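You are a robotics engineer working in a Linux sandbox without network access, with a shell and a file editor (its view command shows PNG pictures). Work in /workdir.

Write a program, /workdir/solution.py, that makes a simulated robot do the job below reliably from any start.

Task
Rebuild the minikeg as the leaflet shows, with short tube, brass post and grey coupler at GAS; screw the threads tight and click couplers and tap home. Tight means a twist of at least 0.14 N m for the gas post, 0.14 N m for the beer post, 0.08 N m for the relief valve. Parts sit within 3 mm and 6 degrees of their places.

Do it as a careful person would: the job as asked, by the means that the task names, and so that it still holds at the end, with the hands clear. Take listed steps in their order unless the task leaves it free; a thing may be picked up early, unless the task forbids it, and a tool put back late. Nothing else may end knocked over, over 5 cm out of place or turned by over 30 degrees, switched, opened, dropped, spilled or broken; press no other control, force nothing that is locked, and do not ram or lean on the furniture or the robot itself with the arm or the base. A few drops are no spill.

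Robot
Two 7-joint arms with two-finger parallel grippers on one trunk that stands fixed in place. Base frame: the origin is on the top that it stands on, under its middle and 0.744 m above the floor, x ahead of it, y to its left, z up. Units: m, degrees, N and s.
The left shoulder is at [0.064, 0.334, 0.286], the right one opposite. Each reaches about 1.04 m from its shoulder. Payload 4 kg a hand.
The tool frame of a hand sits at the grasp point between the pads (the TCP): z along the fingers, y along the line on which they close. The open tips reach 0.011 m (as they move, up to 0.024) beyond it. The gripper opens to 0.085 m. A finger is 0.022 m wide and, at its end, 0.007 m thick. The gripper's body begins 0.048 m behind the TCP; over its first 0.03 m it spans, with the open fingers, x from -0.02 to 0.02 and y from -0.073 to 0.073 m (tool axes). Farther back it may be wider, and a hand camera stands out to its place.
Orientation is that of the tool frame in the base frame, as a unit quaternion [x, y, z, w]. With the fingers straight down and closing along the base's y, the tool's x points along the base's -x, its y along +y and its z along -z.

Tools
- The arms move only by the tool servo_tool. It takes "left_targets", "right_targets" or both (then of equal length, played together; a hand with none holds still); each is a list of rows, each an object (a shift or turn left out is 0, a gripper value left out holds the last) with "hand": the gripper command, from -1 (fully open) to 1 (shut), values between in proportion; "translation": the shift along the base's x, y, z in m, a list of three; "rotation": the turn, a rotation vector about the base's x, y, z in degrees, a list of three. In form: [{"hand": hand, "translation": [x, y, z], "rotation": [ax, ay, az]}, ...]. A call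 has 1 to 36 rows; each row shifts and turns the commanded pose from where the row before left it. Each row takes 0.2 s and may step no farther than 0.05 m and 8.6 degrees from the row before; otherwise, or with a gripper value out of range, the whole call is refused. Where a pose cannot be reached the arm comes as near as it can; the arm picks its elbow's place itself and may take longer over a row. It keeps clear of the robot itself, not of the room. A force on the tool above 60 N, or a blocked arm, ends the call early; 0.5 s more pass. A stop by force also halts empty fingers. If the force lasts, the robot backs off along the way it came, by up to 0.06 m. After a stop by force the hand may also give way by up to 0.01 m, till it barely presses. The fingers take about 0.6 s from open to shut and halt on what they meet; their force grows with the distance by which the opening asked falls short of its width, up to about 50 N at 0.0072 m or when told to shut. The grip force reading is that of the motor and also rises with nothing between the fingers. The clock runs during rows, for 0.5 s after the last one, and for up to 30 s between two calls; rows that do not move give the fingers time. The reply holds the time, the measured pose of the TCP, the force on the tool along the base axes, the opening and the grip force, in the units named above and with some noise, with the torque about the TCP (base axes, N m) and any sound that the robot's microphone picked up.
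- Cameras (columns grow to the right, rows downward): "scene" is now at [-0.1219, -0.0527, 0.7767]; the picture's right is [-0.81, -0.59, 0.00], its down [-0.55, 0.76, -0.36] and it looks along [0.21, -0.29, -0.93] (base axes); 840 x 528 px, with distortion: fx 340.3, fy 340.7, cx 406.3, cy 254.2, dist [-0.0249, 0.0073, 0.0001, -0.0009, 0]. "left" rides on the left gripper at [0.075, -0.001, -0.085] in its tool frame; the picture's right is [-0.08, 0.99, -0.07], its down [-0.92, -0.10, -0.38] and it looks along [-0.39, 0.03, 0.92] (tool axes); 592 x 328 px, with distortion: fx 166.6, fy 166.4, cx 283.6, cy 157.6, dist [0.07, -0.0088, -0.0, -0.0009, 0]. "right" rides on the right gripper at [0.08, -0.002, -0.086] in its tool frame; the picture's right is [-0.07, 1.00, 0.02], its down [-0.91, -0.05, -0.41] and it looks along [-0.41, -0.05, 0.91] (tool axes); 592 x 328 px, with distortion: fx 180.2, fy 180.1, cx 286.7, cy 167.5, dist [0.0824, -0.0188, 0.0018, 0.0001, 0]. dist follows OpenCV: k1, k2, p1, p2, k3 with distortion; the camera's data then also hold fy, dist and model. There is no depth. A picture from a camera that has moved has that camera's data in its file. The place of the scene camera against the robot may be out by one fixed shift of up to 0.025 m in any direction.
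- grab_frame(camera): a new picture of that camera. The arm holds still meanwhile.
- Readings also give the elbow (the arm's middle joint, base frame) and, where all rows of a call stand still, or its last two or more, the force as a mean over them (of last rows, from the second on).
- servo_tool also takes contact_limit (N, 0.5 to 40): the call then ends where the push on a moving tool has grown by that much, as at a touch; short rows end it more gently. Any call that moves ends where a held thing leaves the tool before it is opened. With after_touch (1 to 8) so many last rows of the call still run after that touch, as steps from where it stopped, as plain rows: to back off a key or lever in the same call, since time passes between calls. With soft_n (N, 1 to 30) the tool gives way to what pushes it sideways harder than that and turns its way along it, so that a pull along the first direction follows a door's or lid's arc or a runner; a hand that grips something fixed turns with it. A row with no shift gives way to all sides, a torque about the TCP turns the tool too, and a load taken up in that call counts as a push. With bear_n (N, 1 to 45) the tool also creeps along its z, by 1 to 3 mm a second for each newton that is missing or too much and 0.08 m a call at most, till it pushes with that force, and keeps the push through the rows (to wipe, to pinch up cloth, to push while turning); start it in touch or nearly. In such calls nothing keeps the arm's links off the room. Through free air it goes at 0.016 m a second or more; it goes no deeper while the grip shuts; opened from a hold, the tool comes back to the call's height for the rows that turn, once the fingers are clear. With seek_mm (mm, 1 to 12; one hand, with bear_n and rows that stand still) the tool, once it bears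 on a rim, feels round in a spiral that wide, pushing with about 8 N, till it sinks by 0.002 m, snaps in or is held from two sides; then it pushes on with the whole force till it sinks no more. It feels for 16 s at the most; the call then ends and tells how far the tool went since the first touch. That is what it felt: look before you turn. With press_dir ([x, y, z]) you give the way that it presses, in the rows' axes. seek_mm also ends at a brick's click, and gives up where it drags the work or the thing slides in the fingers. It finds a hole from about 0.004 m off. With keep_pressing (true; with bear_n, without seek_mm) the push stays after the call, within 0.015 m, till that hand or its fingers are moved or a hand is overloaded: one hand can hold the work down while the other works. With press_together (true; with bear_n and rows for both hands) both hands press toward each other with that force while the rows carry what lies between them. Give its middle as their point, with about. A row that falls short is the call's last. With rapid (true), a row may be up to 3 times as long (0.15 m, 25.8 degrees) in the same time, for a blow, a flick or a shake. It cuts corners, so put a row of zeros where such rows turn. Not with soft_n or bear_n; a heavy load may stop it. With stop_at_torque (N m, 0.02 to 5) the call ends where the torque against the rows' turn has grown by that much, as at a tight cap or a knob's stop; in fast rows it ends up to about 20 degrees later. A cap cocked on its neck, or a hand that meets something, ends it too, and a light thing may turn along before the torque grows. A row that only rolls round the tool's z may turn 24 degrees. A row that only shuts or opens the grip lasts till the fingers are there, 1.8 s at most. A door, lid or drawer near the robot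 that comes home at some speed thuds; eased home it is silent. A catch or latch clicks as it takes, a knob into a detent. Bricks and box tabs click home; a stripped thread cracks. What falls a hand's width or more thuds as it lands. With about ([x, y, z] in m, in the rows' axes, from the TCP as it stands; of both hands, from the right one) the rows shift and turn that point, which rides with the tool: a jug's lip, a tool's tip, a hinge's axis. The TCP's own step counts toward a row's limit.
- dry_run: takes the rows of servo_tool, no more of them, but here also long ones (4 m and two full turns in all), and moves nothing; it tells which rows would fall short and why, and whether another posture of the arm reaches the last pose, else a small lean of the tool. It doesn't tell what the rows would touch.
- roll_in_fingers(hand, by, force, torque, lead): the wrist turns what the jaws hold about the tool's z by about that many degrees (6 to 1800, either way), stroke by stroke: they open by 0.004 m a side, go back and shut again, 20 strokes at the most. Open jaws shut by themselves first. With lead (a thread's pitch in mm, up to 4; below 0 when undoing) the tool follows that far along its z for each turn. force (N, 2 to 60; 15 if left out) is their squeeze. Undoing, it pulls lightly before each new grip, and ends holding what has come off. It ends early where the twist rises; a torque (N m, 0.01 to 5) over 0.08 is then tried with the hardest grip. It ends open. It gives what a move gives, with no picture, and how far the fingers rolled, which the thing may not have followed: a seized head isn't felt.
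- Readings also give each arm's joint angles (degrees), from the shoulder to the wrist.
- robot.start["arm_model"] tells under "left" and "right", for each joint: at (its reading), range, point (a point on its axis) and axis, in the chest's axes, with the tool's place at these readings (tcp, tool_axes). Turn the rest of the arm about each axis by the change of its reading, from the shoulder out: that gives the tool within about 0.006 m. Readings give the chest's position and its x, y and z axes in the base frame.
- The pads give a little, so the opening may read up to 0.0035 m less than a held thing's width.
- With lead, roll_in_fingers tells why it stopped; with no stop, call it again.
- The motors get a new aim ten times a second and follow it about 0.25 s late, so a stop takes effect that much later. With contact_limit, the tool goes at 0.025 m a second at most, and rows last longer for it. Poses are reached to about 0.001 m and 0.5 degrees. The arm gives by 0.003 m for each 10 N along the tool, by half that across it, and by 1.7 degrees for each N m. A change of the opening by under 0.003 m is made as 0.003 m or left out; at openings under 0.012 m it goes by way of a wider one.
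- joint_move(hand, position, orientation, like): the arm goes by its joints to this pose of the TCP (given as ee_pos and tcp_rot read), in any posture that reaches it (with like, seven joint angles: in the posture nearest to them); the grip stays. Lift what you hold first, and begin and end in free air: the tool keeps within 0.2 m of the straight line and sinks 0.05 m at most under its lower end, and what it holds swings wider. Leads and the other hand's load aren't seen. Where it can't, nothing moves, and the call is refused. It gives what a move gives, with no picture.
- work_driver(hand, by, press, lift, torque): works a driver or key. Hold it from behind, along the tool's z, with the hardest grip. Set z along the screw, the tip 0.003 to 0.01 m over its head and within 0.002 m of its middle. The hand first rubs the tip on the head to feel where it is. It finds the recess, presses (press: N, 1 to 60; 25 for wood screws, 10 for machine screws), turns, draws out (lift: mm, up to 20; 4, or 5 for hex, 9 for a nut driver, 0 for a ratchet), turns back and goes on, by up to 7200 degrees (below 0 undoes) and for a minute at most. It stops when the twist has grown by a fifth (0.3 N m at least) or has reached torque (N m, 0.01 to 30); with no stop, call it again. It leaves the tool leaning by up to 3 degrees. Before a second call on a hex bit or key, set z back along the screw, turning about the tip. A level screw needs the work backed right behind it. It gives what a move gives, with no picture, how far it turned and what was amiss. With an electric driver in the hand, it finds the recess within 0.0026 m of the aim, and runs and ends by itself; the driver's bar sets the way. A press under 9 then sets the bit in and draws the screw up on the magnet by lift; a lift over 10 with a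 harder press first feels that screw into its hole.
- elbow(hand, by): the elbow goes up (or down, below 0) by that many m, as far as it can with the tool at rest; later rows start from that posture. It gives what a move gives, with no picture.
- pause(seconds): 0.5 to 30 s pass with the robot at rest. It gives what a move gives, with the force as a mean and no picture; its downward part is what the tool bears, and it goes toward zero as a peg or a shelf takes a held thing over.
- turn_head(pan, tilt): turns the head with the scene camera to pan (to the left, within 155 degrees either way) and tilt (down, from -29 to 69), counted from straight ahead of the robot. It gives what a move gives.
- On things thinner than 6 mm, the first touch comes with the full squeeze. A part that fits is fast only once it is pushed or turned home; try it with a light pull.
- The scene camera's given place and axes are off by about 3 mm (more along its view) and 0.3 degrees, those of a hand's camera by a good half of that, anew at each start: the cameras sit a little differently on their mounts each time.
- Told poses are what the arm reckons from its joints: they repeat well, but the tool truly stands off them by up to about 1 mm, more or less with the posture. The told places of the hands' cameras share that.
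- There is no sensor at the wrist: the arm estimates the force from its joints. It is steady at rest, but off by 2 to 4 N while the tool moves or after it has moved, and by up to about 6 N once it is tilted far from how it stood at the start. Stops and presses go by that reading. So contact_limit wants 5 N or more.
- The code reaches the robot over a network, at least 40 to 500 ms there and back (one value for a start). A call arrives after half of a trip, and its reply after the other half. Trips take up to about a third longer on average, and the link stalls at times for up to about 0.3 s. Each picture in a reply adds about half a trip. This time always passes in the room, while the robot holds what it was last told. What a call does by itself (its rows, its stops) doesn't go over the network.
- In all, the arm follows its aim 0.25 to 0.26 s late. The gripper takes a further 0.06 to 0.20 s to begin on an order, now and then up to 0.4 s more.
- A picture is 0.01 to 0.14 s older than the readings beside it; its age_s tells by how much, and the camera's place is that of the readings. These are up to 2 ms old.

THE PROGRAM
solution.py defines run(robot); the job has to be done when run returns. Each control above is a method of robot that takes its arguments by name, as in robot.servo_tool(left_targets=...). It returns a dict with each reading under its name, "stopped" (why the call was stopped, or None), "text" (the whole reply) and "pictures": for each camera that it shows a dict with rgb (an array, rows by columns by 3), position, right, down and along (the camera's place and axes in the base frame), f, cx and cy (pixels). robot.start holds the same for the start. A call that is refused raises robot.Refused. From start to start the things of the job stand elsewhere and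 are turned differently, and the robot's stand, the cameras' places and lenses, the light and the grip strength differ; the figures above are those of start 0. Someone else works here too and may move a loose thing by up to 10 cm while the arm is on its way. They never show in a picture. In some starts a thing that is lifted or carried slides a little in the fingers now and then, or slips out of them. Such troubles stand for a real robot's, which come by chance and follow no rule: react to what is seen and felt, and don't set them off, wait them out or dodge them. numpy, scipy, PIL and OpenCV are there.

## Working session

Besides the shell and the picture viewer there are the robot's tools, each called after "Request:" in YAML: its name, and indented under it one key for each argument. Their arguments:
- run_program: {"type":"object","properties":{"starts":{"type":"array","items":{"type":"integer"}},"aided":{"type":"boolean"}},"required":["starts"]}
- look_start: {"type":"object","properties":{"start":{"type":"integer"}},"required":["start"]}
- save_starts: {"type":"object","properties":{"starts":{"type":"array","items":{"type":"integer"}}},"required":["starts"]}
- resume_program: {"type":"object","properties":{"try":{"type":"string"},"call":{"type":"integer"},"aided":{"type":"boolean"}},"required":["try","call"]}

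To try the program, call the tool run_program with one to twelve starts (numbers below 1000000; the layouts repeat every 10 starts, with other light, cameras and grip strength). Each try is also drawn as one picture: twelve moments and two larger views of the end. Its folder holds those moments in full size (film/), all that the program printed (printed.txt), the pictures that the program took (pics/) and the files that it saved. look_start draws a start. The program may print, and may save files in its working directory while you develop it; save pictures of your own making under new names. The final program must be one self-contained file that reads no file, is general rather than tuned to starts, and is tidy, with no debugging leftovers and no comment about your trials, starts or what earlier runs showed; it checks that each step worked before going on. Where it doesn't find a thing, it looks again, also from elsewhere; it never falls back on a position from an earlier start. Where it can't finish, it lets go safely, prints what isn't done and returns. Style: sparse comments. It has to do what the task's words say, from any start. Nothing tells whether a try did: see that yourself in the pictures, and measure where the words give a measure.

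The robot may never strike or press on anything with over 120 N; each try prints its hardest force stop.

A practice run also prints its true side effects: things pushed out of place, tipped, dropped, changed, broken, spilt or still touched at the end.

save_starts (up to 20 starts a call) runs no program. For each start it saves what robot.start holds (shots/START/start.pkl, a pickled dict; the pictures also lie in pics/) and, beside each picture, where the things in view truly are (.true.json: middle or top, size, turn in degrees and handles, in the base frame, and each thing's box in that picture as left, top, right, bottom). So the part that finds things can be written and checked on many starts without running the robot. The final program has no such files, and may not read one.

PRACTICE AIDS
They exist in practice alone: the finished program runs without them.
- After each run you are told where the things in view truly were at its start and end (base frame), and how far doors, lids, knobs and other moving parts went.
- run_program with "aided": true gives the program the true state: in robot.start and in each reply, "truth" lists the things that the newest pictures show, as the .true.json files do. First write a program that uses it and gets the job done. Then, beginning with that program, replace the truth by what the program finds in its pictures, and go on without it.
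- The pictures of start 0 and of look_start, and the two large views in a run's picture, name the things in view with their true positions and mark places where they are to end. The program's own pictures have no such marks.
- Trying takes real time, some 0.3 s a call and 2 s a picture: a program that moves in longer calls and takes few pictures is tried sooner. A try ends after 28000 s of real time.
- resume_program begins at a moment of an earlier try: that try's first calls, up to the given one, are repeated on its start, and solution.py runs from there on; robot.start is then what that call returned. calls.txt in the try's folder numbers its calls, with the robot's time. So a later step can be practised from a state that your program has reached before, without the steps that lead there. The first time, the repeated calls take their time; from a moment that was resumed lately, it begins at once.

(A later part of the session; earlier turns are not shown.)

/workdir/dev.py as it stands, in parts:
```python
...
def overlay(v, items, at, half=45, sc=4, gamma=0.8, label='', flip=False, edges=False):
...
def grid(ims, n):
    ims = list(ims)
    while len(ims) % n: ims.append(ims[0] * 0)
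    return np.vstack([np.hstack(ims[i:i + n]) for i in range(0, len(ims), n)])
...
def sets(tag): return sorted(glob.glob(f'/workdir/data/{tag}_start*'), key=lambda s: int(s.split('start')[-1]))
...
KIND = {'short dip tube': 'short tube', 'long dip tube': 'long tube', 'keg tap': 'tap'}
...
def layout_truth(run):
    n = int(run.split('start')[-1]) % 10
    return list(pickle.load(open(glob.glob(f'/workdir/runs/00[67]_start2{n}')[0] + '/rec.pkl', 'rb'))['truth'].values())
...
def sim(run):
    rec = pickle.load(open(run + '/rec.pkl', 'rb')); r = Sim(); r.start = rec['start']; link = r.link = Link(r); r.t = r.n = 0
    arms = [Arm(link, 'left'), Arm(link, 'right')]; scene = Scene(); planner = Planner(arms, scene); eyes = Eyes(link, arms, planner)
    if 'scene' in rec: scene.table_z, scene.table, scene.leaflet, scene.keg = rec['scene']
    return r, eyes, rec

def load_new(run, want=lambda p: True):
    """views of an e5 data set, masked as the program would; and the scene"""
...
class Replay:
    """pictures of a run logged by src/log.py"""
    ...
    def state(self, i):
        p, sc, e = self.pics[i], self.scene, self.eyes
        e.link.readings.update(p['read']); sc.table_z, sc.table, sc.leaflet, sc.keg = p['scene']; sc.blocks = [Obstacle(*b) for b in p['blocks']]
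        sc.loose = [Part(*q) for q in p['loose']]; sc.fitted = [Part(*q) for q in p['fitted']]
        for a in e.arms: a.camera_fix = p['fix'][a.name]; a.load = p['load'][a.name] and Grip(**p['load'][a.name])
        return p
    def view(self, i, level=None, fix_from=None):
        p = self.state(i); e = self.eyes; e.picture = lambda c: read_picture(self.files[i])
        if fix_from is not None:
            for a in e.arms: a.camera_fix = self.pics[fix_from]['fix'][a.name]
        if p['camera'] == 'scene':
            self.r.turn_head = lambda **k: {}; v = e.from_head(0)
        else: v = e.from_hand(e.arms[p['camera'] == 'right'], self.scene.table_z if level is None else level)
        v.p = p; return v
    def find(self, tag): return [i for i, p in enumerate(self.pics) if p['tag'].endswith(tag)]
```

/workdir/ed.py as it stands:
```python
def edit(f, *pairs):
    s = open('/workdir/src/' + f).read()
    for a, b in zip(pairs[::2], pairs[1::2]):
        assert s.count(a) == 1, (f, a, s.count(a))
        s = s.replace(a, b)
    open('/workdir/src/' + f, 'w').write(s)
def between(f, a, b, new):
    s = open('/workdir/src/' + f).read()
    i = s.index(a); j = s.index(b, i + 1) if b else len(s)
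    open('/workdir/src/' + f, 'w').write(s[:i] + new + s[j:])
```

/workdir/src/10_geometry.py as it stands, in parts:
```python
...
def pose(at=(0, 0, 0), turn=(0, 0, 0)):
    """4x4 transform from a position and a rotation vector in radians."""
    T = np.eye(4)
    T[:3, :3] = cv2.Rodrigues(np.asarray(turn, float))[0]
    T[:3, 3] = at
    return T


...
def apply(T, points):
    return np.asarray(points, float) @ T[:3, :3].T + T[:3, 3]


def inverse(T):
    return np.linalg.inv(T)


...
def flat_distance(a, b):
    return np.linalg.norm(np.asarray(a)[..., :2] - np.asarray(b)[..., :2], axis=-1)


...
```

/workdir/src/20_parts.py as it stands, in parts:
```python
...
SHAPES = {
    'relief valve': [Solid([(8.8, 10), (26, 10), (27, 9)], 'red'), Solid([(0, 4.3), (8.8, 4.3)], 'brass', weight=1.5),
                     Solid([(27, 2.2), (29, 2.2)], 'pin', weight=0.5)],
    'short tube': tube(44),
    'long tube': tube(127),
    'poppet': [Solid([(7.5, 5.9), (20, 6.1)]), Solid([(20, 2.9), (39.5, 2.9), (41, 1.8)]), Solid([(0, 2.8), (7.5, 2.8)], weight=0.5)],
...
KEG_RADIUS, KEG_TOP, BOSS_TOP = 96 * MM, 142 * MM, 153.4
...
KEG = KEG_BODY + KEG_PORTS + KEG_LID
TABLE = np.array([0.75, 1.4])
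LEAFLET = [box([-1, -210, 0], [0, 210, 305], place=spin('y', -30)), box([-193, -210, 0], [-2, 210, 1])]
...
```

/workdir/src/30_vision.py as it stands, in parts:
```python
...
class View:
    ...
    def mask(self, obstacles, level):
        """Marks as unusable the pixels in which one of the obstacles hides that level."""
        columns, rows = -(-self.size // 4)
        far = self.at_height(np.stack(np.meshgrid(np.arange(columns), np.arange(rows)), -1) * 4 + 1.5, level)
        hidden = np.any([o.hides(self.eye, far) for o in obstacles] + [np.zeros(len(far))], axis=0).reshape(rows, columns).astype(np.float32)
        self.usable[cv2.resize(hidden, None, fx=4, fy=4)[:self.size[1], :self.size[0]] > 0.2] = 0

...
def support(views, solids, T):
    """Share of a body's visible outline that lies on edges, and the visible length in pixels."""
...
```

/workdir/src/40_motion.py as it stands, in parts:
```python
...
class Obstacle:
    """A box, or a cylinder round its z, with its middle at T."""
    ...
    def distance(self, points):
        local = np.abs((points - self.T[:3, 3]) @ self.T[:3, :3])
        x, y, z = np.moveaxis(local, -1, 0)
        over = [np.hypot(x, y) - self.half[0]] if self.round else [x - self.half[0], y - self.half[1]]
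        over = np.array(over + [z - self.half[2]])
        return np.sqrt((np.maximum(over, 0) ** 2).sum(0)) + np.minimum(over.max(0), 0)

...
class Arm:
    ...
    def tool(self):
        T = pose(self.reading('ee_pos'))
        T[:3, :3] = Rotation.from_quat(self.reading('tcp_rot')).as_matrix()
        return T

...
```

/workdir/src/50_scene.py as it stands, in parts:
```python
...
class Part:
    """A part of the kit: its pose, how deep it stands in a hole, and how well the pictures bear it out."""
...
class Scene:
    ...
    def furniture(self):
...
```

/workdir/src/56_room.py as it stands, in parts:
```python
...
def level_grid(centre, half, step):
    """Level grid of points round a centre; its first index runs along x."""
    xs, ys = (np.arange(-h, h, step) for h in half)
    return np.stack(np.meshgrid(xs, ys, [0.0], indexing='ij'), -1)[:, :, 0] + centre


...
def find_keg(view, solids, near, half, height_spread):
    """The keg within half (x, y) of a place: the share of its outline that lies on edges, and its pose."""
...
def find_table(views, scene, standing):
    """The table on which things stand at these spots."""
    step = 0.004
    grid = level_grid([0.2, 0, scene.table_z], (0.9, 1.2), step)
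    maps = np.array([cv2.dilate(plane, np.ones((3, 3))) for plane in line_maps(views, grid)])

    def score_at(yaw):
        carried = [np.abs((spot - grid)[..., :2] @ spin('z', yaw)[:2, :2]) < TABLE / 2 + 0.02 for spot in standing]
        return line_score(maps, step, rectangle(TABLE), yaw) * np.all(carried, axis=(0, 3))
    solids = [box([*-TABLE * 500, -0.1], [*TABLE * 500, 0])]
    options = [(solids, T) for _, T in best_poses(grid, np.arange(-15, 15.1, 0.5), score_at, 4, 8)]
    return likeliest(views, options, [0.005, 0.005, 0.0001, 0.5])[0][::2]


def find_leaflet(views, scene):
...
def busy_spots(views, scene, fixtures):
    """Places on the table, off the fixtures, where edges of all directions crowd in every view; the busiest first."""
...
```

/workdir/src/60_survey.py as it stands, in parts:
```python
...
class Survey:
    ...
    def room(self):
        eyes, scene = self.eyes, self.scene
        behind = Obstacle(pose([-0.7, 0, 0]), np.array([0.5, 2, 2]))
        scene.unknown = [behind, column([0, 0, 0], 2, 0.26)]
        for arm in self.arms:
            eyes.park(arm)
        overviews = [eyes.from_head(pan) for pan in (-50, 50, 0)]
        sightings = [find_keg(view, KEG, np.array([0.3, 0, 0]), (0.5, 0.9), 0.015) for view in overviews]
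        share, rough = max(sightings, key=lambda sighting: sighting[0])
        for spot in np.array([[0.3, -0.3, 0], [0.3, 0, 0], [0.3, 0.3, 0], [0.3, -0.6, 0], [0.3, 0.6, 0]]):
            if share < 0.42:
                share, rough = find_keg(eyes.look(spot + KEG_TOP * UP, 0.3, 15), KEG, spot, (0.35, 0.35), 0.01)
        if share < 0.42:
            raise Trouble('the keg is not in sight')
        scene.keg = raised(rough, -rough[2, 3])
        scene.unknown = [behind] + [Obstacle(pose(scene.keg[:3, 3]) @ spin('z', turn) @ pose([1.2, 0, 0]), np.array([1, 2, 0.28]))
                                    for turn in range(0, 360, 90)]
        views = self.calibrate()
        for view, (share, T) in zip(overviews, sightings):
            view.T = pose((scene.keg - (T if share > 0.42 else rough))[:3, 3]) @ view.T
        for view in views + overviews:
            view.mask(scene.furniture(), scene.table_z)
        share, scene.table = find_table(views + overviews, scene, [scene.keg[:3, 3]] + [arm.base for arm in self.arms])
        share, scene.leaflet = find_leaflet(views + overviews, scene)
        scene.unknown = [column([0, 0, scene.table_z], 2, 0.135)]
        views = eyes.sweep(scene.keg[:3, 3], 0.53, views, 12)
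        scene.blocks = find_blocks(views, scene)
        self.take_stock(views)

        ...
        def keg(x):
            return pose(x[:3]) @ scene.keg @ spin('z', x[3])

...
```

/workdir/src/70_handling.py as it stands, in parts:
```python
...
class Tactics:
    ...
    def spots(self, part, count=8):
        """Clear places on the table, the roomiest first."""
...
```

```bash
cd /workdir && sed -n 60,200p data/018_start48/printed.txt | cut -c1-260; cat t20.py; df -h /workdir | tail -1
```

```text
        examine -> []
      examine t=978 n=382 pic=95 [502.7 -59.9  -2.3] 0.000
        examine -> []
      examine t=1016 n=392 pic=99 [  91.7 -398.9   -2.3] 0.000
        examine -> []
      examine t=1041 n=399 pic=101 [181.7 -92.9  -2.3] 0.000
        examine -> []
      examine t=1104 n=420 pic=105 [496.7  51.1  -2.3] 0.000
        examine -> []
      examine t=1129 n=427 pic=108 [ 310.7 -494.9   -2.3] 0.000
        examine -> []
      examine t=1175 n=439 pic=112 [ 505.7 -176.9   -2.3] 0.000
        examine -> []
      examine t=1219 n=449 pic=116 [ 124.7 -272.9   -2.3] 0.000
        examine -> []
      examine t=1261 n=461 pic=118 [ -46.3 -368.9   -2.3] 0.000
      examine t=1283 n=467 pic=119 [ 250.7 -389.9   -2.3] 0.000
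        examine -> []
      examine t=1324 n=480 pic=123 [ 253.2 -650.1   17.1] 0.016
        examine -> []
      take_stock -> ['beer coupler']
    take_stock t=1523 n=577 pic=149 ['beer coupler']
      examine t=1523 n=577 pic=149 [406.7 108.1  -2.3] 0.000
        examine -> ['beer coupler [415.4  95.5  12.8] tilt 94 share 0.63 true-mine [-0.4  0.5  0.2] tilt 94/94']
      examine t=1535 n=584 pic=151 [ 181.7 -509.9   -2.3] 0.000
        examine -> []
      take_stock -> []
  pick t=1578 n=596 pic=155 relief valve right slant 60 open 34 q [-28.  41.   0. 129. 152.  21.   9.]
    confirm t=1602 n=600 pic=155 
      confirm -> moved [0.4 0.3 0. ] true-mine [-0.7  0.5 -0.7] tilt 90/90
the hand met something on its way to the relief valve
  recover t=1610 n=606 pic=156 
  pick t=1611 n=607 pic=156 relief valve right slant 60 open 34 q [-28.  41.   0. 130. 155.  21.   8.]
    confirm t=1614 n=609 pic=156 
      confirm -> moved [0.4 0.1 0. ] true-mine [-1.   0.4 -0.7] tilt 90/90
      load truth relief valve pic 158 open 20.1 true-mine [ 1.2 -0.1 -0.8] tilt 90/90
      sight_load -> [-0.1  0.  -0.1] [-0.1 -0.2  0. ] 0.81 88
  set_down t=1628 n=622 pic=158 
      load truth relief valve pic 159 open 20.1 true-mine [ 1.2  0.5 -1.8] tilt 1/0
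      sight_load -> [-0.4  0.  -0.2] [-0.  0.  0.] 0.74 77
    examine t=1657 n=641 pic=159 [332.9 205.9  -2.3] 0.000
      examine -> ['relief valve [333.3 205.8  11.7] tilt 0 share 0.78 true-mine [-0.3  0.2  0.3] tilt 0/0']
  pick t=1668 n=647 pic=161 relief valve right slant 0 open 34 q [63. 55.  0. 70.  0. 54. 52.]
    confirm t=1672 n=649 pic=161 
      confirm -> moved [0.1 0.3 0. ] true-mine [-0.4 -0.1  0.3] tilt 0/0
      load truth relief valve pic 163 open 19.6 true-mine [ 0.2 -0.  -0.4] tilt 0/0
      sight_load -> [0.6 0.  0.4] [-0.   1.2 -0. ] 0.64 83
  fit t=1683 n=658 pic=163 
      load truth relief valve pic 164 open 19.6 true-mine [0.1 0.1 1.3] tilt 1/0
      sight_load -> [0.8 0.  0.8] [ 0. -0. -0.] 0.63 95
      sight_keg -> [-0.2 -0.2 -0. ] [0.  0.  0.1] 0.65 429
   peck [0. 0. 0.] 151.35786240605026
   rests 151.35786240605026
    screw t=1702 n=675 pic=164 
      [676 roll_in_fingers] fingers rolled: 120.0 | sum 120.0 q7 -26 open 29.2 at [ 277.7 -320.5  183.7] F [-0.6  0.3  1.4]
      [722 roll_in_fingers] fingers rolled: 87.0 | stopped: the twist at the wrist rose to the torque asked for | sum 1407.0 q7 40 open 29.6 at [ 278.2 -320.5  176.5] F [-1.2 -0.6  2.4]
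   home 142.5637364905052
    fit -> true-mine [-0.2 -0.5 -0.7] tilt 0/0
install t=1863 n=725 pic=165 short tube GAS
  pick t=1863 n=725 pic=165 short tube right slant 0 open 30 q [-78.  25. -30. 144.  42.  19.  36.]
    confirm t=1870 n=728 pic=165 
      confirm -> moved [ 0.6  0.2 -0. ] true-mine [-1.1 -0.  -0.5] tilt 0/0
      load truth short tube pic 167 open 16.0 true-mine [-0.7  0.4 -0.8] tilt 1/0
      sight_load -> [-1.7  0.  -0.2] [-0.  -1.8  0. ] 0.44 17
  fit t=1881 n=737 pic=167 
      load truth short tube pic 168 open 16.0 true-mine [-0.2 -0.4 -0.3] tilt 1/0
      sight_load -> [-1.   0.  -0.4] [ 0.  -0.6 -0. ] 0.66 111
      sight_keg -> [-0.9 -0.6 -0. ] [0.  0.  0.1] 0.71 326
   peck [0. 0. 0.] 147.84385992733326
   rests 115.04194740171856
   home 115.04194740171856
    fit -> true-mine [-0.6 -1.1 -0.7] tilt 0/0
install t=1904 n=757 pic=169 long tube BEER
  pick t=1904 n=757 pic=169 long tube right slant 0 open 30 q [ 58.  15.   0. 124.   0.  41.  61.]
    confirm t=1909 n=759 pic=169 
      confirm -> moved [ 0.1 -0.1 -0. ] true-mine [-1.1 -0.1  0.2] tilt 0/0
      load truth long tube pic 171 open 15.6 true-mine [ 0.7 -0.8  0.2] tilt 1/0
      sight_load -> [ 1.9  0.  -0.2] [-0.   0.9 -0.3] 0.61 183
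  fit t=1922 n=772 pic=171 
      load truth long tube pic 172 open 14.8 true-mine [ 0.2 -1.   0.2] tilt 0/0
      sight_load -> [ 1.1  0.  -0. ] [-0.   0.5 -0.1] 0.49 174
      sight_keg -> [-0.1 -0.4 -0. ] [ 0.   0.  -0.1] 0.67 375
   peck [0. 0. 0.] 147.6431345486175
   rests 31.641081731443947
   home 31.641081731443947
    fit -> true-mine [ 0.  -1.1 -0.2] tilt 0/0
install t=1946 n=791 pic=173 poppet GAS
  pick t=1946 n=791 pic=173 poppet right slant 0 open 20 q [ 63.  29.   0. 120.   0.  31.  23.]
    confirm t=1952 n=794 pic=173 
      confirm -> moved [-0.1  0.   0. ] true-mine [0.1 0.1 0.8] tilt 0/0
      load truth poppet pic 175 open 6.5 true-mine [-0.1  0.2 -0.8] tilt 1/0
      sight_load -> [0. 0. 0.] [0. 0. 0.] 0.00 0
  fit t=1962 n=803 pic=175 
      load truth poppet pic 176 open 6.5 true-mine [ 0.9  0.  -0.4] tilt 0/0
      sight_load -> [-0.3  0.  -0.1] [ 0.  -0.3 -0. ] 0.54 22
      sight_keg -> [-0.6 -0.9 -0. ] [0.  0.  0.1] 0.62 491
   peck [0. 0. 0.] 150.4632952842654
   rests 149.4632952842654
   home 149.4632952842654
    fit -> true-mine [-0.6 -0.1  0.1] tilt 0/0
install t=1980 n=821 pic=177 poppet BEER
  pick t=1980 n=821 pic=177 poppet right slant 0 open 20 q [-43.  34.   0. 120.   0.  27.  39.]
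    confirm t=1986 n=824 pic=177 
      confirm -> moved [ 0.7  0.5 -0. ] true-mine [-0.7  0.5 -0. ] tilt 0/0
      load truth poppet pic 179 open 6.5 true-mine [ 0.5 -0.3 -0.4] tilt 0/0
      sight_load -> [-0.8  0.  -0.2] [ 0. -1. -0.] 0.76 14
  fit t=1998 n=834 pic=179 
      load truth poppet pic 180 open 6.5 true-mine [ 0.6 -0.7 -0.4] tilt 0/0
      sight_load -> [-0.7  0.  -0.2] [ 0.  -0.9 -0. ] 0.56 19
      sight_keg -> [-0.3 -0.9 -0. ] [ 0.   0.  -0.2] 0.59 522
   peck [0. 0. 0.] 150.8637082722882
   rests 148.0633293210135
   home 148.0633293210135
    fit -> true-mine [ 0.  -1.1  0.1] tilt 0/0
install t=2017 n=853 pic=181 gas post GAS
  pick t=2017 n=853 pic=181 gas post right slant 60 open 44 q [-33.  55.   0.  82. -16.  70. -22.]
    confirm t=2026 n=856 pic=181 
      confirm -> moved [ 0.3 -0.3 -0. ] true-mine [-0.2  1.3 -0.4] tilt 90/90
      load truth gas post pic 183 open 29.9 true-mine [-1.2 -0.2  0.7] tilt 90/90
      sight_load -> [0.1 0.  0.1] [ 0.4  1.3 -0.3] 0.66 160
  set_down t=2034 n=863 pic=183 
      load truth gas post pic 184 open 29.9 true-mine [-1.8  0.7  0.5] tilt 1/0
      sight_load -> [-0.6  0.  -0.1] [ 1.4  0.6 -0.8] 0.61 251
    examine t=2052 n=872 pic=184 [ 366.4 -743.5   -2.3] 0.000
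      examine -> []
  search t=2062 n=878 pic=186 ['gas post']
    take_stock t=2069 n=884 pic=189 ['gas post']
      examine t=2069 n=884 pic=189 [ 427.7 -749.9   -2.3] 0.000
        examine -> ['beer post [373.3  -4.   10.3] tilt 90 share 0.54 true-mine [-0.3  1.  -0.3] tilt 90/90', 'gas post [ 420.9 -742.    10.7] tilt 90 share 0.69 true-mine [ 0.1  1.  -0.7] tilt 90/90']
      take_stock -> []
  pick t=2075 n=888 pic=191 gas post right slant 60 open 44 q [-49.  75.   0.  34.   0. 101.   1.]
    confirm t=2087 n=891 pic=191 
      confirm -> moved [ 0.6 -0.7 -0. ] true-mine [-0.4  1.7 -0.7] tilt 90/90
      load truth gas post pic 193 open 29.9 true-mine [-0.6 -0.5  1. ] tilt 90/90
      sight_load -> [0.3 0.  0.2] [ 0.2  0.4 -0.1] 0.66 140
  set_down t=2097 n=899 pic=193 
      load truth gas post pic 194 open 29.9 true-mine [-0.1 -0.6  1.1] tilt 0/0
      sight_load -> [-0.2  0.  -0.3] [ 0.4  0.1 -0.2] 0.62 248
    examine t=2117 n=910 pic=194 [380.3 282.6  -2.3] 0.000
      examine -> ['beer post [373.3  -4.   10.3] tilt 90 share 0.54 true-mine [-0.3  1.  -0.3] tilt 90/90', 'gas post [380.1 283.3  22. ] tilt 0 share 0.64 true-mine [-0.1 -0.3 -1. ] tilt 0/0']
  pick t=2128 n=916 pic=196 gas post right slant 0 open 40 q [ 62.  69.   0.  39.   0.  72. 118.]
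from dev import *
import time
def plan(r, eyes, verbose=True):
    sc = eyes.scene; T = Tactics(eyes.planner); log = []
    for seat in STEPS:
        part = [p for p in sc.loose if p.kind == seat.kind][0]; line = seat.kind.replace(' ', '')[:6] + ':'
        try:
            for i in range(5):
                m = T.choose(part, seat); arm = m.way.arm; eyes.link.readings[arm.name + '_gripper_width'] = m.grip.opening
                line += f' {arm.name[0]}{m.grip.slant:.0f}' + '!' * bool(m.grip.opening - m.grip.width < .01) + 'E' * bool(m.grip.cost >= 3)
                eyes.go([m.way]); sc.loose.remove(part); arm.load = m.grip
                if m.places is None:
                    w = eyes.go(T.fittings(arm, m.grip, seat)); arm.load = None
                    if seat.kind in TWISTS: line += f'/{T.stroke(arm, w.posture, m.grip.opening, seat)}'
                    break
                w = eyes.go(T.setdowns(arm, m.grip, m.places)); arm.load = None; part = Part(part.kind, m.places[w.index]); sc.loose.append(part)
            else: line += ' LOOP'
        except Trouble as e:
            line += ' ' + str(e).upper()
            for a in eyes.arms: a.load = None
            if part in sc.loose: sc.loose.remove(part)
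        sc.fitted.append(Part(seat.kind, seat.at(sc, seat.home))); log.append(line)
    return log
if __name__ == '__main__':
    for run in sets('016')[int(sys.argv[1])::2]:
        r, eyes = staged(run); t0 = time.time()
        print(run[-2:], ' | '.join(plan(r, eyes)), round(r.t), round(time.time() - t0))
/dev/vda        252G  3.3G   78G   4% /
```

```bash
cd /workdir && ls data/018_start48 runs/018_start48; tail -40 data/018_start40/printed.txt | cut -c1-260
```

```text
data/018_start48:
calls.txt
film
film.png
pics
printed.txt
rec.pkl
solution.py

runs/018_start48:
calls.txt
film
film.png
pics
printed.txt
rec.pkl
solution.py
      examine t=1072 n=580 pic=98 [340.7 239.4  -3.4] 0.000
        examine -> ['beer post [ 362.9 -512.1    9.3] tilt 90 share 0.58 true-mine [-0.9  0.1 -0.3] tilt 90/90', 'gas post [340.6 241.5  20.4] tilt 0 share 0.65 true-mine [ 0.4 -0.5 -0.4] tilt 0/0']
      take_stock -> []
  pick t=1078 n=584 pic=100 gas post right slant 0 open 40 q [ 64.  60.   0.  60.   0.  60. -34.]
    confirm t=1084 n=586 pic=100 
      confirm -> moved [-0.1  0.2  0. ] true-mine [ 0.5 -0.7 -0.4] tilt 0/0
the gas post is not in the hand
  recover t=1100 n=598 pic=101 
  search t=1101 n=599 pic=101 ['gas post']
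    take_stock t=1106 n=603 pic=103 ['gas post']
      examine t=1106 n=603 pic=103 [340.7 239.4  -3.4] 0.000
        examine -> ['beer post [ 362.9 -512.1    9.3] tilt 90 share 0.58 true-mine [-0.9  0.1 -0.3] tilt 90/90', 'gas post [340.5 241.8  20.3] tilt 0 share 0.65 true-mine [ 0.5 -0.8 -0.3] tilt 0/0']
      take_stock -> []
  pick t=1112 n=607 pic=105 gas post right slant 0 open 40 q [ 64.  60.   0.  60.   0.  60. -33.]
    confirm t=1118 n=609 pic=105 
      confirm -> moved [ 0.1 -0.1  0. ] true-mine [ 0.4 -0.7 -0.3] tilt 0/0
the gas post is not in the hand
  recover t=1133 n=621 pic=106 
  search t=1134 n=622 pic=106 ['gas post']
    take_stock t=1138 n=626 pic=108 ['gas post']
      examine t=1138 n=626 pic=108 [340.7 239.4  -3.4] 0.000
        examine -> ['beer post [ 362.9 -512.1    9.3] tilt 90 share 0.58 true-mine [-0.9  0.1 -0.3] tilt 90/90', 'gas post [339.9 242.6  20.7] tilt 0 share 0.68 true-mine [ 0.1 -0.6 -0.7] tilt 0/0']
      take_stock -> []
  pick t=1144 n=630 pic=110 gas post right slant 0 open 40 q [ 64.  60.   0.  60.   0.  60. -32.]
    confirm t=1151 n=632 pic=110 
      confirm -> moved [-0.3  0.4  0. ] true-mine [ 0.4 -1.  -0.7] tilt 0/0
the gas post is not in the hand
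  recover t=1165 n=644 pic=111 
  search t=1166 n=645 pic=111 ['gas post']
    take_stock t=1171 n=649 pic=113 ['gas post']
      examine t=1171 n=649 pic=113 [340.7 239.4  -3.4] 0.000
        examine -> ['beer post [ 362.9 -512.1    9.3] tilt 90 share 0.58 true-mine [-0.9  0.1 -0.3] tilt 90/90', 'gas post [339.6 242.8  20.5] tilt 0 share 0.66 true-mine [ 0.4 -0.8 -0.5] tilt 0/0']
      take_stock -> []
  pick t=1177 n=653 pic=115 gas post right slant 0 open 40 q [ 64.  60.   0.  60.   0.  60. -32.]
    confirm t=1183 n=655 pic=115 
      confirm -> moved [0.1 0.2 0. ] true-mine [ 0.3 -0.9 -0.5] tilt 0/0
the gas post is not in the hand
  recover t=1195 n=664 pic=116 
Stopped: the gas post could not be fitted. Not fitted: gas post (GAS), beer post (BEER), gas coupler (GAS), beer coupler (BEER), tap (BEER)
END t=1205 calls 668 pics 116 cpu 113
```

```bash
cd /workdir && sed -n '598,622p;860,880p' data/018_start48/calls.txt | cut -c1-330; grep -n "examine -> \[\]" -B6 data/018_start40/printed.txt | tail -30 | cut -c1-200
```

```text
598 1595.9 s joint_move
599 1599.0 s joint_move
600 1602.1 s joint_move
601 1602.2 s grab_frame
602 1603.5 s servo_tool
603 1604.4 s servo_tool
604 1605.3 s servo_tool
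605 1606.2 s servo_tool
606 1609.6 s servo_tool
607 1611.4 s servo_tool
608 1613.4 s servo_tool
609 1614.5 s joint_move
610 1614.7 s grab_frame
611 1615.7 s servo_tool
612 1616.7 s servo_tool
613 1617.6 s servo_tool
614 1618.5 s servo_tool
615 1621.9 s servo_tool
616 1622.8 s servo_tool
617 1623.7 s servo_tool
618 1624.5 s servo_tool
619 1625.4 s servo_tool
620 1626.7 s servo_tool
621 1628.2 s servo_tool
622 1628.4 s grab_frame
860 2031.1 s servo_tool
861 2032.9 s servo_tool
862 2034.4 s servo_tool
863 2034.5 s grab_frame
864 2038.6 s joint_move
865 2042.5 s joint_move
866 2042.8 s grab_frame
867 2046.3 s servo_tool
868 2047.3 s servo_tool
869 2048.2 s servo_tool
870 2049.1 s servo_tool
871 2050.2 s servo_tool
872 2051.7 s servo_tool
873 2052.9 s joint_move
874 2055.0 s joint_move
875 2057.1 s joint_move
876 2057.2 s grab_frame
877 2061.5 s joint_move
878 2061.7 s grab_frame
879 2065.0 s joint_move
880 2065.2 s grab_frame
137-      confirm -> moved [-0.   0.3 -0. ] true-mine [ 0.6 -0.2 -0.4] tilt 0/0
138-the gas post is not in the hand
139-  recover t=979 n=519 pic=82 
140-  search t=980 n=520 pic=82 ['gas post']
141-    take_stock t=987 n=526 pic=85 ['gas post']
142-      examine t=987 n=526 pic=85 [ 103.5 -126.4   35.3] 0.036
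143:        examine -> []
144-      examine t=987 n=526 pic=85 [142.5 -78.3  35.3] 0.036
145:        examine -> []
--
151-      confirm -> moved [ 0.2  0.2 -0. ] true-mine [ 0.6 -0.9 -0.5] tilt 0/0
152-the gas post is not in the hand
153-  recover t=1012 n=544 pic=88 
154-  search t=1014 n=545 pic=88 ['gas post']
155-    take_stock t=1020 n=551 pic=91 ['gas post']
156-      examine t=1020 n=551 pic=91 [ 103.5 -126.4   35.3] 0.036
157:        examine -> []
158-      examine t=1020 n=551 pic=91 [142.5 -78.3  35.3] 0.036
159:        examine -> []
160-      examine t=1020 n=551 pic=91 [343.7 239.4  -3.4] 0.000
161-        examine -> ['beer post [ 362.9 -512.1    9.3] tilt 90 share 0.58 true-mine [-0.9  0.1 -0.3] tilt 90/90', 'gas post [340.6 241.3  20.5] tilt 0 share 0.69 true-mine [ 0.4 -0.3 -0.5] tilt 0/0
162-      examine t=1026 n=555 pic=93 [202.7 -93.6  -3.4] 0.000
163:        examine -> []
```

```bash
cd /workdir && cat > t22.py <<'E'
from dev import *
R = Replay('data/018_start48')
ims=[]
for i in (181,182,183,184,185,186):
    v=R.view(i); im=v.rgb[:,:,::-1].astype(np.uint8).copy(); cv2.putText(im,str(i),(5,20),0,0.6,(0,255,255),1); ims.append(im)
    print(i, v.p['camera'], v.p['tag'], [(t['centre'],t['tilt'],t['yaw']) for t in v.p['truth'] if t['name']=='gas post'], v.tool[:3,3], v.tool[:3,2])
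cv2.imwrite('v/a.png', grid(ims,2))
E
python3 t22.py
```

```text
181 right install/pick/confirm [([0.465, -0.489, 0.01], 90, -64.0)] [ 0.47 -0.49  0.09] [-0.22  0.45 -0.86]
182 right install/pick [([0.464, -0.489, 0.081], 90, 154.0)] [ 0.46 -0.49  0.1 ] [-0.22  0.45 -0.87]
183 right install/set_down [([0.367, -0.743, 0.09], 1, 30.0)] [ 0.38 -0.74  0.09] [-0.75 -0.43 -0.5 ]
184 right install/set_down/examine [([0.421, -0.741, 0.01], 90, -138.0)] [ 0.42 -0.74  0.07] [ 0.09  0.   -1.  ]
185 right install/set_down/examine [([0.421, -0.741, 0.01], 90, -138.0)] [ 0.39 -0.73  0.09] [ 0.36  0.21 -0.91]
186 right install/search/sweep [([0.421, -0.741, 0.01], 90, -138.0)] [ 0.37 -0.74  0.19] [ 0.  0. -1.]
```

View /workdir/v/a.png

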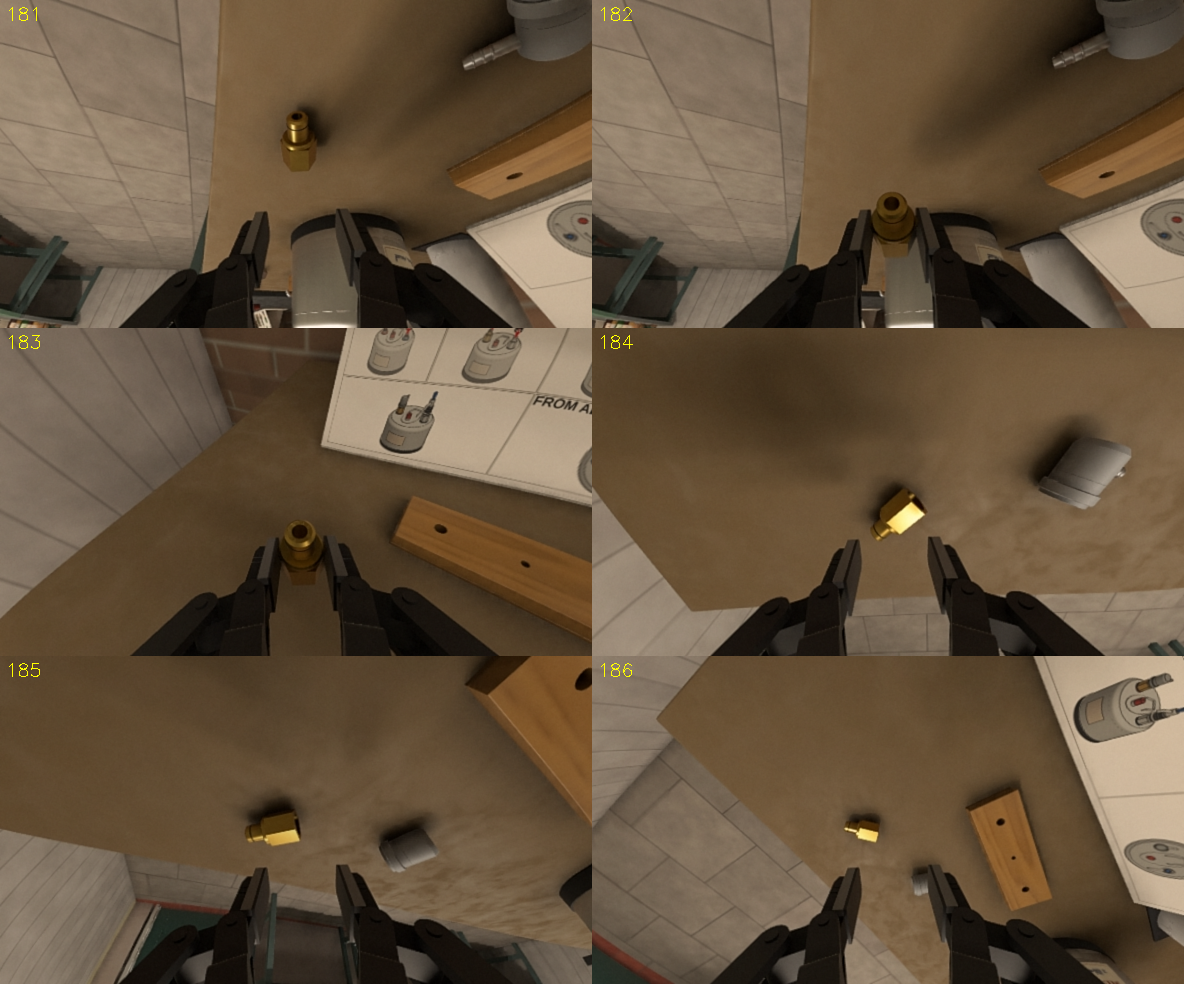

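```bash
cd /workdir && cat > t23.py <<'E'
from dev import *
import time
runs = sys.argv[1:] or sets('017') + sets('018')
for run in runs:
    R = Replay(run); k = R.find('room/sweep')[0]
    heads = [R.view(i) for i in range(3)]
    cal = R.find('calibrate'); views = [R.view(i, 0.16, k) for i in cal]
    R.state(k); sc = R.scene; old = sc.table, sc.leaflet; sc.leaflet = None
    sight = [find_keg(v, KEG, np.array([0.3, 0, 0]), (0.5, 0.9), 0.015) for v in heads]
    rough = max(sight, key=lambda s: s[0])[1]
    for v, (s, T) in zip(heads, sight): v.T = pose((sc.keg - (T if s > .42 else rough))[:3, 3]) @ v.T
    for v in views + heads: v.mask(sc.furniture(), sc.table_z)
    s1, sc.table = find_table(views + heads, sc, [a.base for a in R.eyes.arms])
    s2, sc.leaflet = find_leaflet(views + heads, sc)
    print(run, 'table %.2f' % s1, apply(inverse(sc.table), sc.keg[:3, 3]), 'leaflet %.2f' % s2, apply(inverse(sc.table), sc.leaflet[:3, 3]), 'old leaflet share %.2f' % support(views + heads, LEAFLET, old[1])[0], (old[1] - sc.leaflet)[:3, 3])
E
python3 - <<'E'
from ed import *
edit('56_room.py', '''    """The table on which things stand at these spots."""
    step = 0.004
    grid = level_grid([0.2, 0, scene.table_z], (0.9, 1.2), step)
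''', '''    """The table that has the keg about halfway along it and carries these spots too."""
    step = 0.004
    grid = level_grid([0.2, 0, scene.table_z], (0.9, 1.2), step)
    bounds = [(spot, TABLE / 2 + 0.02) for spot in standing] + [(scene.keg[:3, 3], [TABLE[0] / 2 - KEG_RADIUS, 0.15])]
''', '''< TABLE / 2 + 0.02 for spot in standing]''', '''< half for spot, half in bounds]''')
E
python3 t23.py
```

```text
Traceback (most recent call last):
  File "/workdir/t23.py", line 5, in <module>
    R = Replay(run); k = R.find('room/sweep')[0]
                         ~~~~~~~~~~~~~~~~~~~~^^^
IndexError: list index out of range
```

```bash
cd /workdir && grep -n "long tube" data/018_start42/printed.txt | cut -c1-220 | head; grep -n -B6 -A8 "left the tool" data/018_start46/printed.txt | cut -c1-250 | head -50
```

```text
4:take_stock t=194 n=96 pic=23 ['relief valve', 'short tube', 'long tube', 'poppet', 'poppet', 'gas post', 'beer post', 'gas coupler', 'beer coupler', 'tap']
31:    examine -> ['long tube [164.7 -10.2   2.1] tilt 88 share 0.53 true-mine [  27.3 -106.8   60.9] tilt 0/88']
114:install t=1414 n=642 pic=136 long tube BEER
115:no way to pick up the long tube
117:no way to pick up the long tube
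119:no way to pick up the long tube
121:no way to pick up the long tube
123:no way to pick up the long tube
125:no way to pick up the long tube
127:no way to pick up the long tube
37-  pick t=446 n=200 pic=52 relief valve right slant 60 open 34 q [-75.  47. -30. 126. 133.  29.  50.]
38-    confirm t=458 n=204 pic=52 
39-      confirm -> moved [-0.4 -0.6 -0. ] true-mine [-0.6  0.6 -0.1] tilt 90/90
40-      load truth relief valve pic 54 open 19.8 true-mine [-0.5 -0.4 -0.5] tilt 90/90
41-      sight_load -> [-0.8  0.  -0.7] [ 0.  -0.9 -0. ] 0.76 78
42-  set_down t=470 n=216 pic=54 
43:      [220 joint_move] heard: thud | stopped (right hand): the held thing left the tool; the commanded pose is now the measured one
44:the right arm was stopped: stopped (right hand): the held thing left the tool; the commanded pose is now the measured one
45-  recover t=481 n=220 pic=54 
46-Stopped: load. Not fitted: relief valve (lid), short tube (GAS), long tube (BEER), poppet (GAS), poppet (BEER), gas post (GAS), beer post (BEER), gas coupler (GAS), beer coupler (BEER), tap (BEER)
47-END t=485 calls 222 pics 54 cpu 98
```

```bash
cd /workdir && sed -i "s#R.find('room/sweep')#R.find('sweep')#" t23.py && python3 t23.py; python3 - <<'E'
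from dev import *
R = Replay('data/018_start42')
ims=[]
for i,p in enumerate(R.pics):
    if any(q[0]=='long tube' for q in p['loose']): break
T=[q for q in p['loose'] if q[0]=='long tube'][0][1]
for j in range(i-4,i):
    v=R.view(j); ims.append(overlay(v,[(SHAPES['long tube'],T)],Part('long tube',T).middle,half=130,sc=2))
print([b.distance(apply(T,np.linspace([0,0,0],[0,0,.127],5)))*1000 for b in R.scene.blocks])
cv2.imwrite('v/a.png',grid(ims,2))
E
```

```text
/workdir/data/017_start46 table 0.51 [0.1  0.04 0.  ] leaflet 0.71 [-0.08 -0.33  0.  ] old leaflet share 0.71 [ 0.  0. -0.]
/workdir/data/018_start40 table 0.50 [0.15 0.   0.  ] leaflet 0.74 [-0.08 -0.35  0.  ] old leaflet share 0.74 [0. 0. 0.]
/workdir/data/018_start42 table 0.49 [0.22 0.01 0.  ] leaflet 0.62 [-0.06 -0.28  0.  ] old leaflet share 0.62 [-0.  0.  0.]
/workdir/data/018_start44 table 0.50 [0.19 0.03 0.  ] leaflet 0.75 [-0.05 -0.38  0.  ] old leaflet share 0.35 [-0.21  1.48  0.  ]
/workdir/data/018_start46 table 0.51 [0.1  0.04 0.  ] leaflet 0.70 [-0.08 -0.33  0.  ] old leaflet share 0.70 [0. 0. 0.]
/workdir/data/018_start48 table 0.53 [0.14 0.01 0.  ] leaflet 0.56 [-0.01 -0.31  0.  ] old leaflet share 0.56 [ 0.  0. -0.]
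[array([470.4 , 498.45, 526.92, 555.75, 584.87]), array([-3.87, -3.39, -2.91, -2.44, 13.09])]
```

View /workdir/v/a.png

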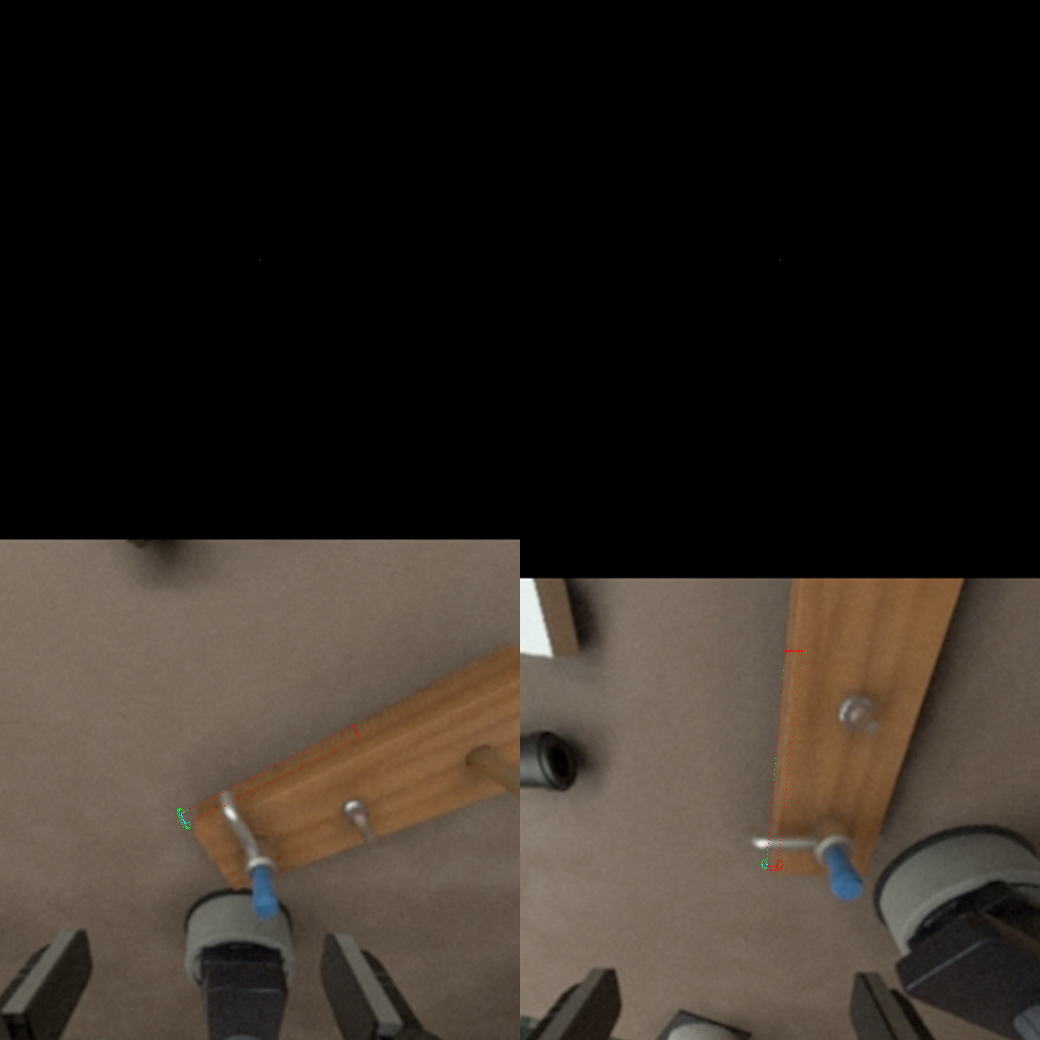

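```bash
cd /workdir && cat > t24.py <<'E'
from dev import *
for run in sets('016')[int(sys.argv[1])::2]:
    V, scene = load_new(run, lambda p: '[' not in p['tag']); r, eyes, rec = sim(run)
    scene.blocks = [Obstacle(*b) for b in pickle.load(open(run + '/blocks.pkl', 'rb'))]
    for v in V: v.mask(scene.furniture(), scene.table_z)
    spots = busy_spots(V, scene, scene.blocks + [a.plate for a in eyes.arms])
    tr = [t for t in layout_truth(run) if KIND.get(t['name'], t['name']) in SHAPES]
    print(run[-2:], len(V), ' '.join('%.1f%s' % (s, '*' if min(flat_distance(p, t['centre']) for t in tr) < .03 else '') for s, p in spots[:16]))
E
python3 t24.py 0 > o1.txt & python3 t24.py 1 > o2.txt; wait; cat o1.txt o2.txt; cat runs/018_start48/film/../calls.txt | head -3; grep -c . data/018_start44/printed.txt
```

```text
30 20 2.0* 2.0* 1.9* 1.9* 1.7* 1.7* 1.5* 1.2* 0.9 0.9 0.9 0.9 0.8 0.8 0.8 0.8
32 21 2.5* 2.5* 2.4* 2.3* 2.2* 2.2* 1.9* 1.9* 1.8* 1.1 1.1 1.0 1.0 1.0 1.0 0.9
34 21 2.1* 2.1* 2.0* 1.9* 1.7* 1.7* 1.5* 1.3* 1.1 1.1* 1.0 0.8 0.8* 0.8 0.7 0.7
36 24 2.2* 2.1* 2.0* 1.9* 1.9* 1.8* 1.6* 1.5* 1.4* 0.7 0.7 0.7 0.7 0.7 0.6 0.6
38 23 1.8* 1.8* 1.8* 1.7* 1.7* 1.7* 1.6* 1.6* 1.6* 1.0 1.0 0.9* 0.8 0.8 0.8 0.8
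31 20 2.0* 2.0* 1.9* 1.7* 1.6* 1.5* 1.5* 1.2* 1.0 0.8* 0.7 0.7 0.7 0.6 0.5 0.5
33 24 2.1* 2.0* 1.9* 1.3* 1.3* 1.3* 1.2* 1.2* 0.9 0.8 0.7 0.6 0.6 0.5 0.5 0.5
35 22 2.6* 2.3* 2.3* 2.3* 2.0* 1.9* 1.8* 1.8* 1.8* 1.2* 1.1 1.1 1.0 0.9 0.9 0.9
37 22 2.0* 1.7* 1.7* 1.5* 1.5* 1.4* 1.4* 1.2* 0.9 0.8 0.7 0.7 0.7 0.6 0.5 0.5
39 26 2.1* 2.1* 1.9* 1.9* 1.8* 1.6* 1.6* 1.5* 1.4* 1.1 1.1 1.1 1.1 1.1 1.0 1.0
1 2.6 s joint_move
2 5.0 s joint_move
3 7.6 s joint_move
505
```

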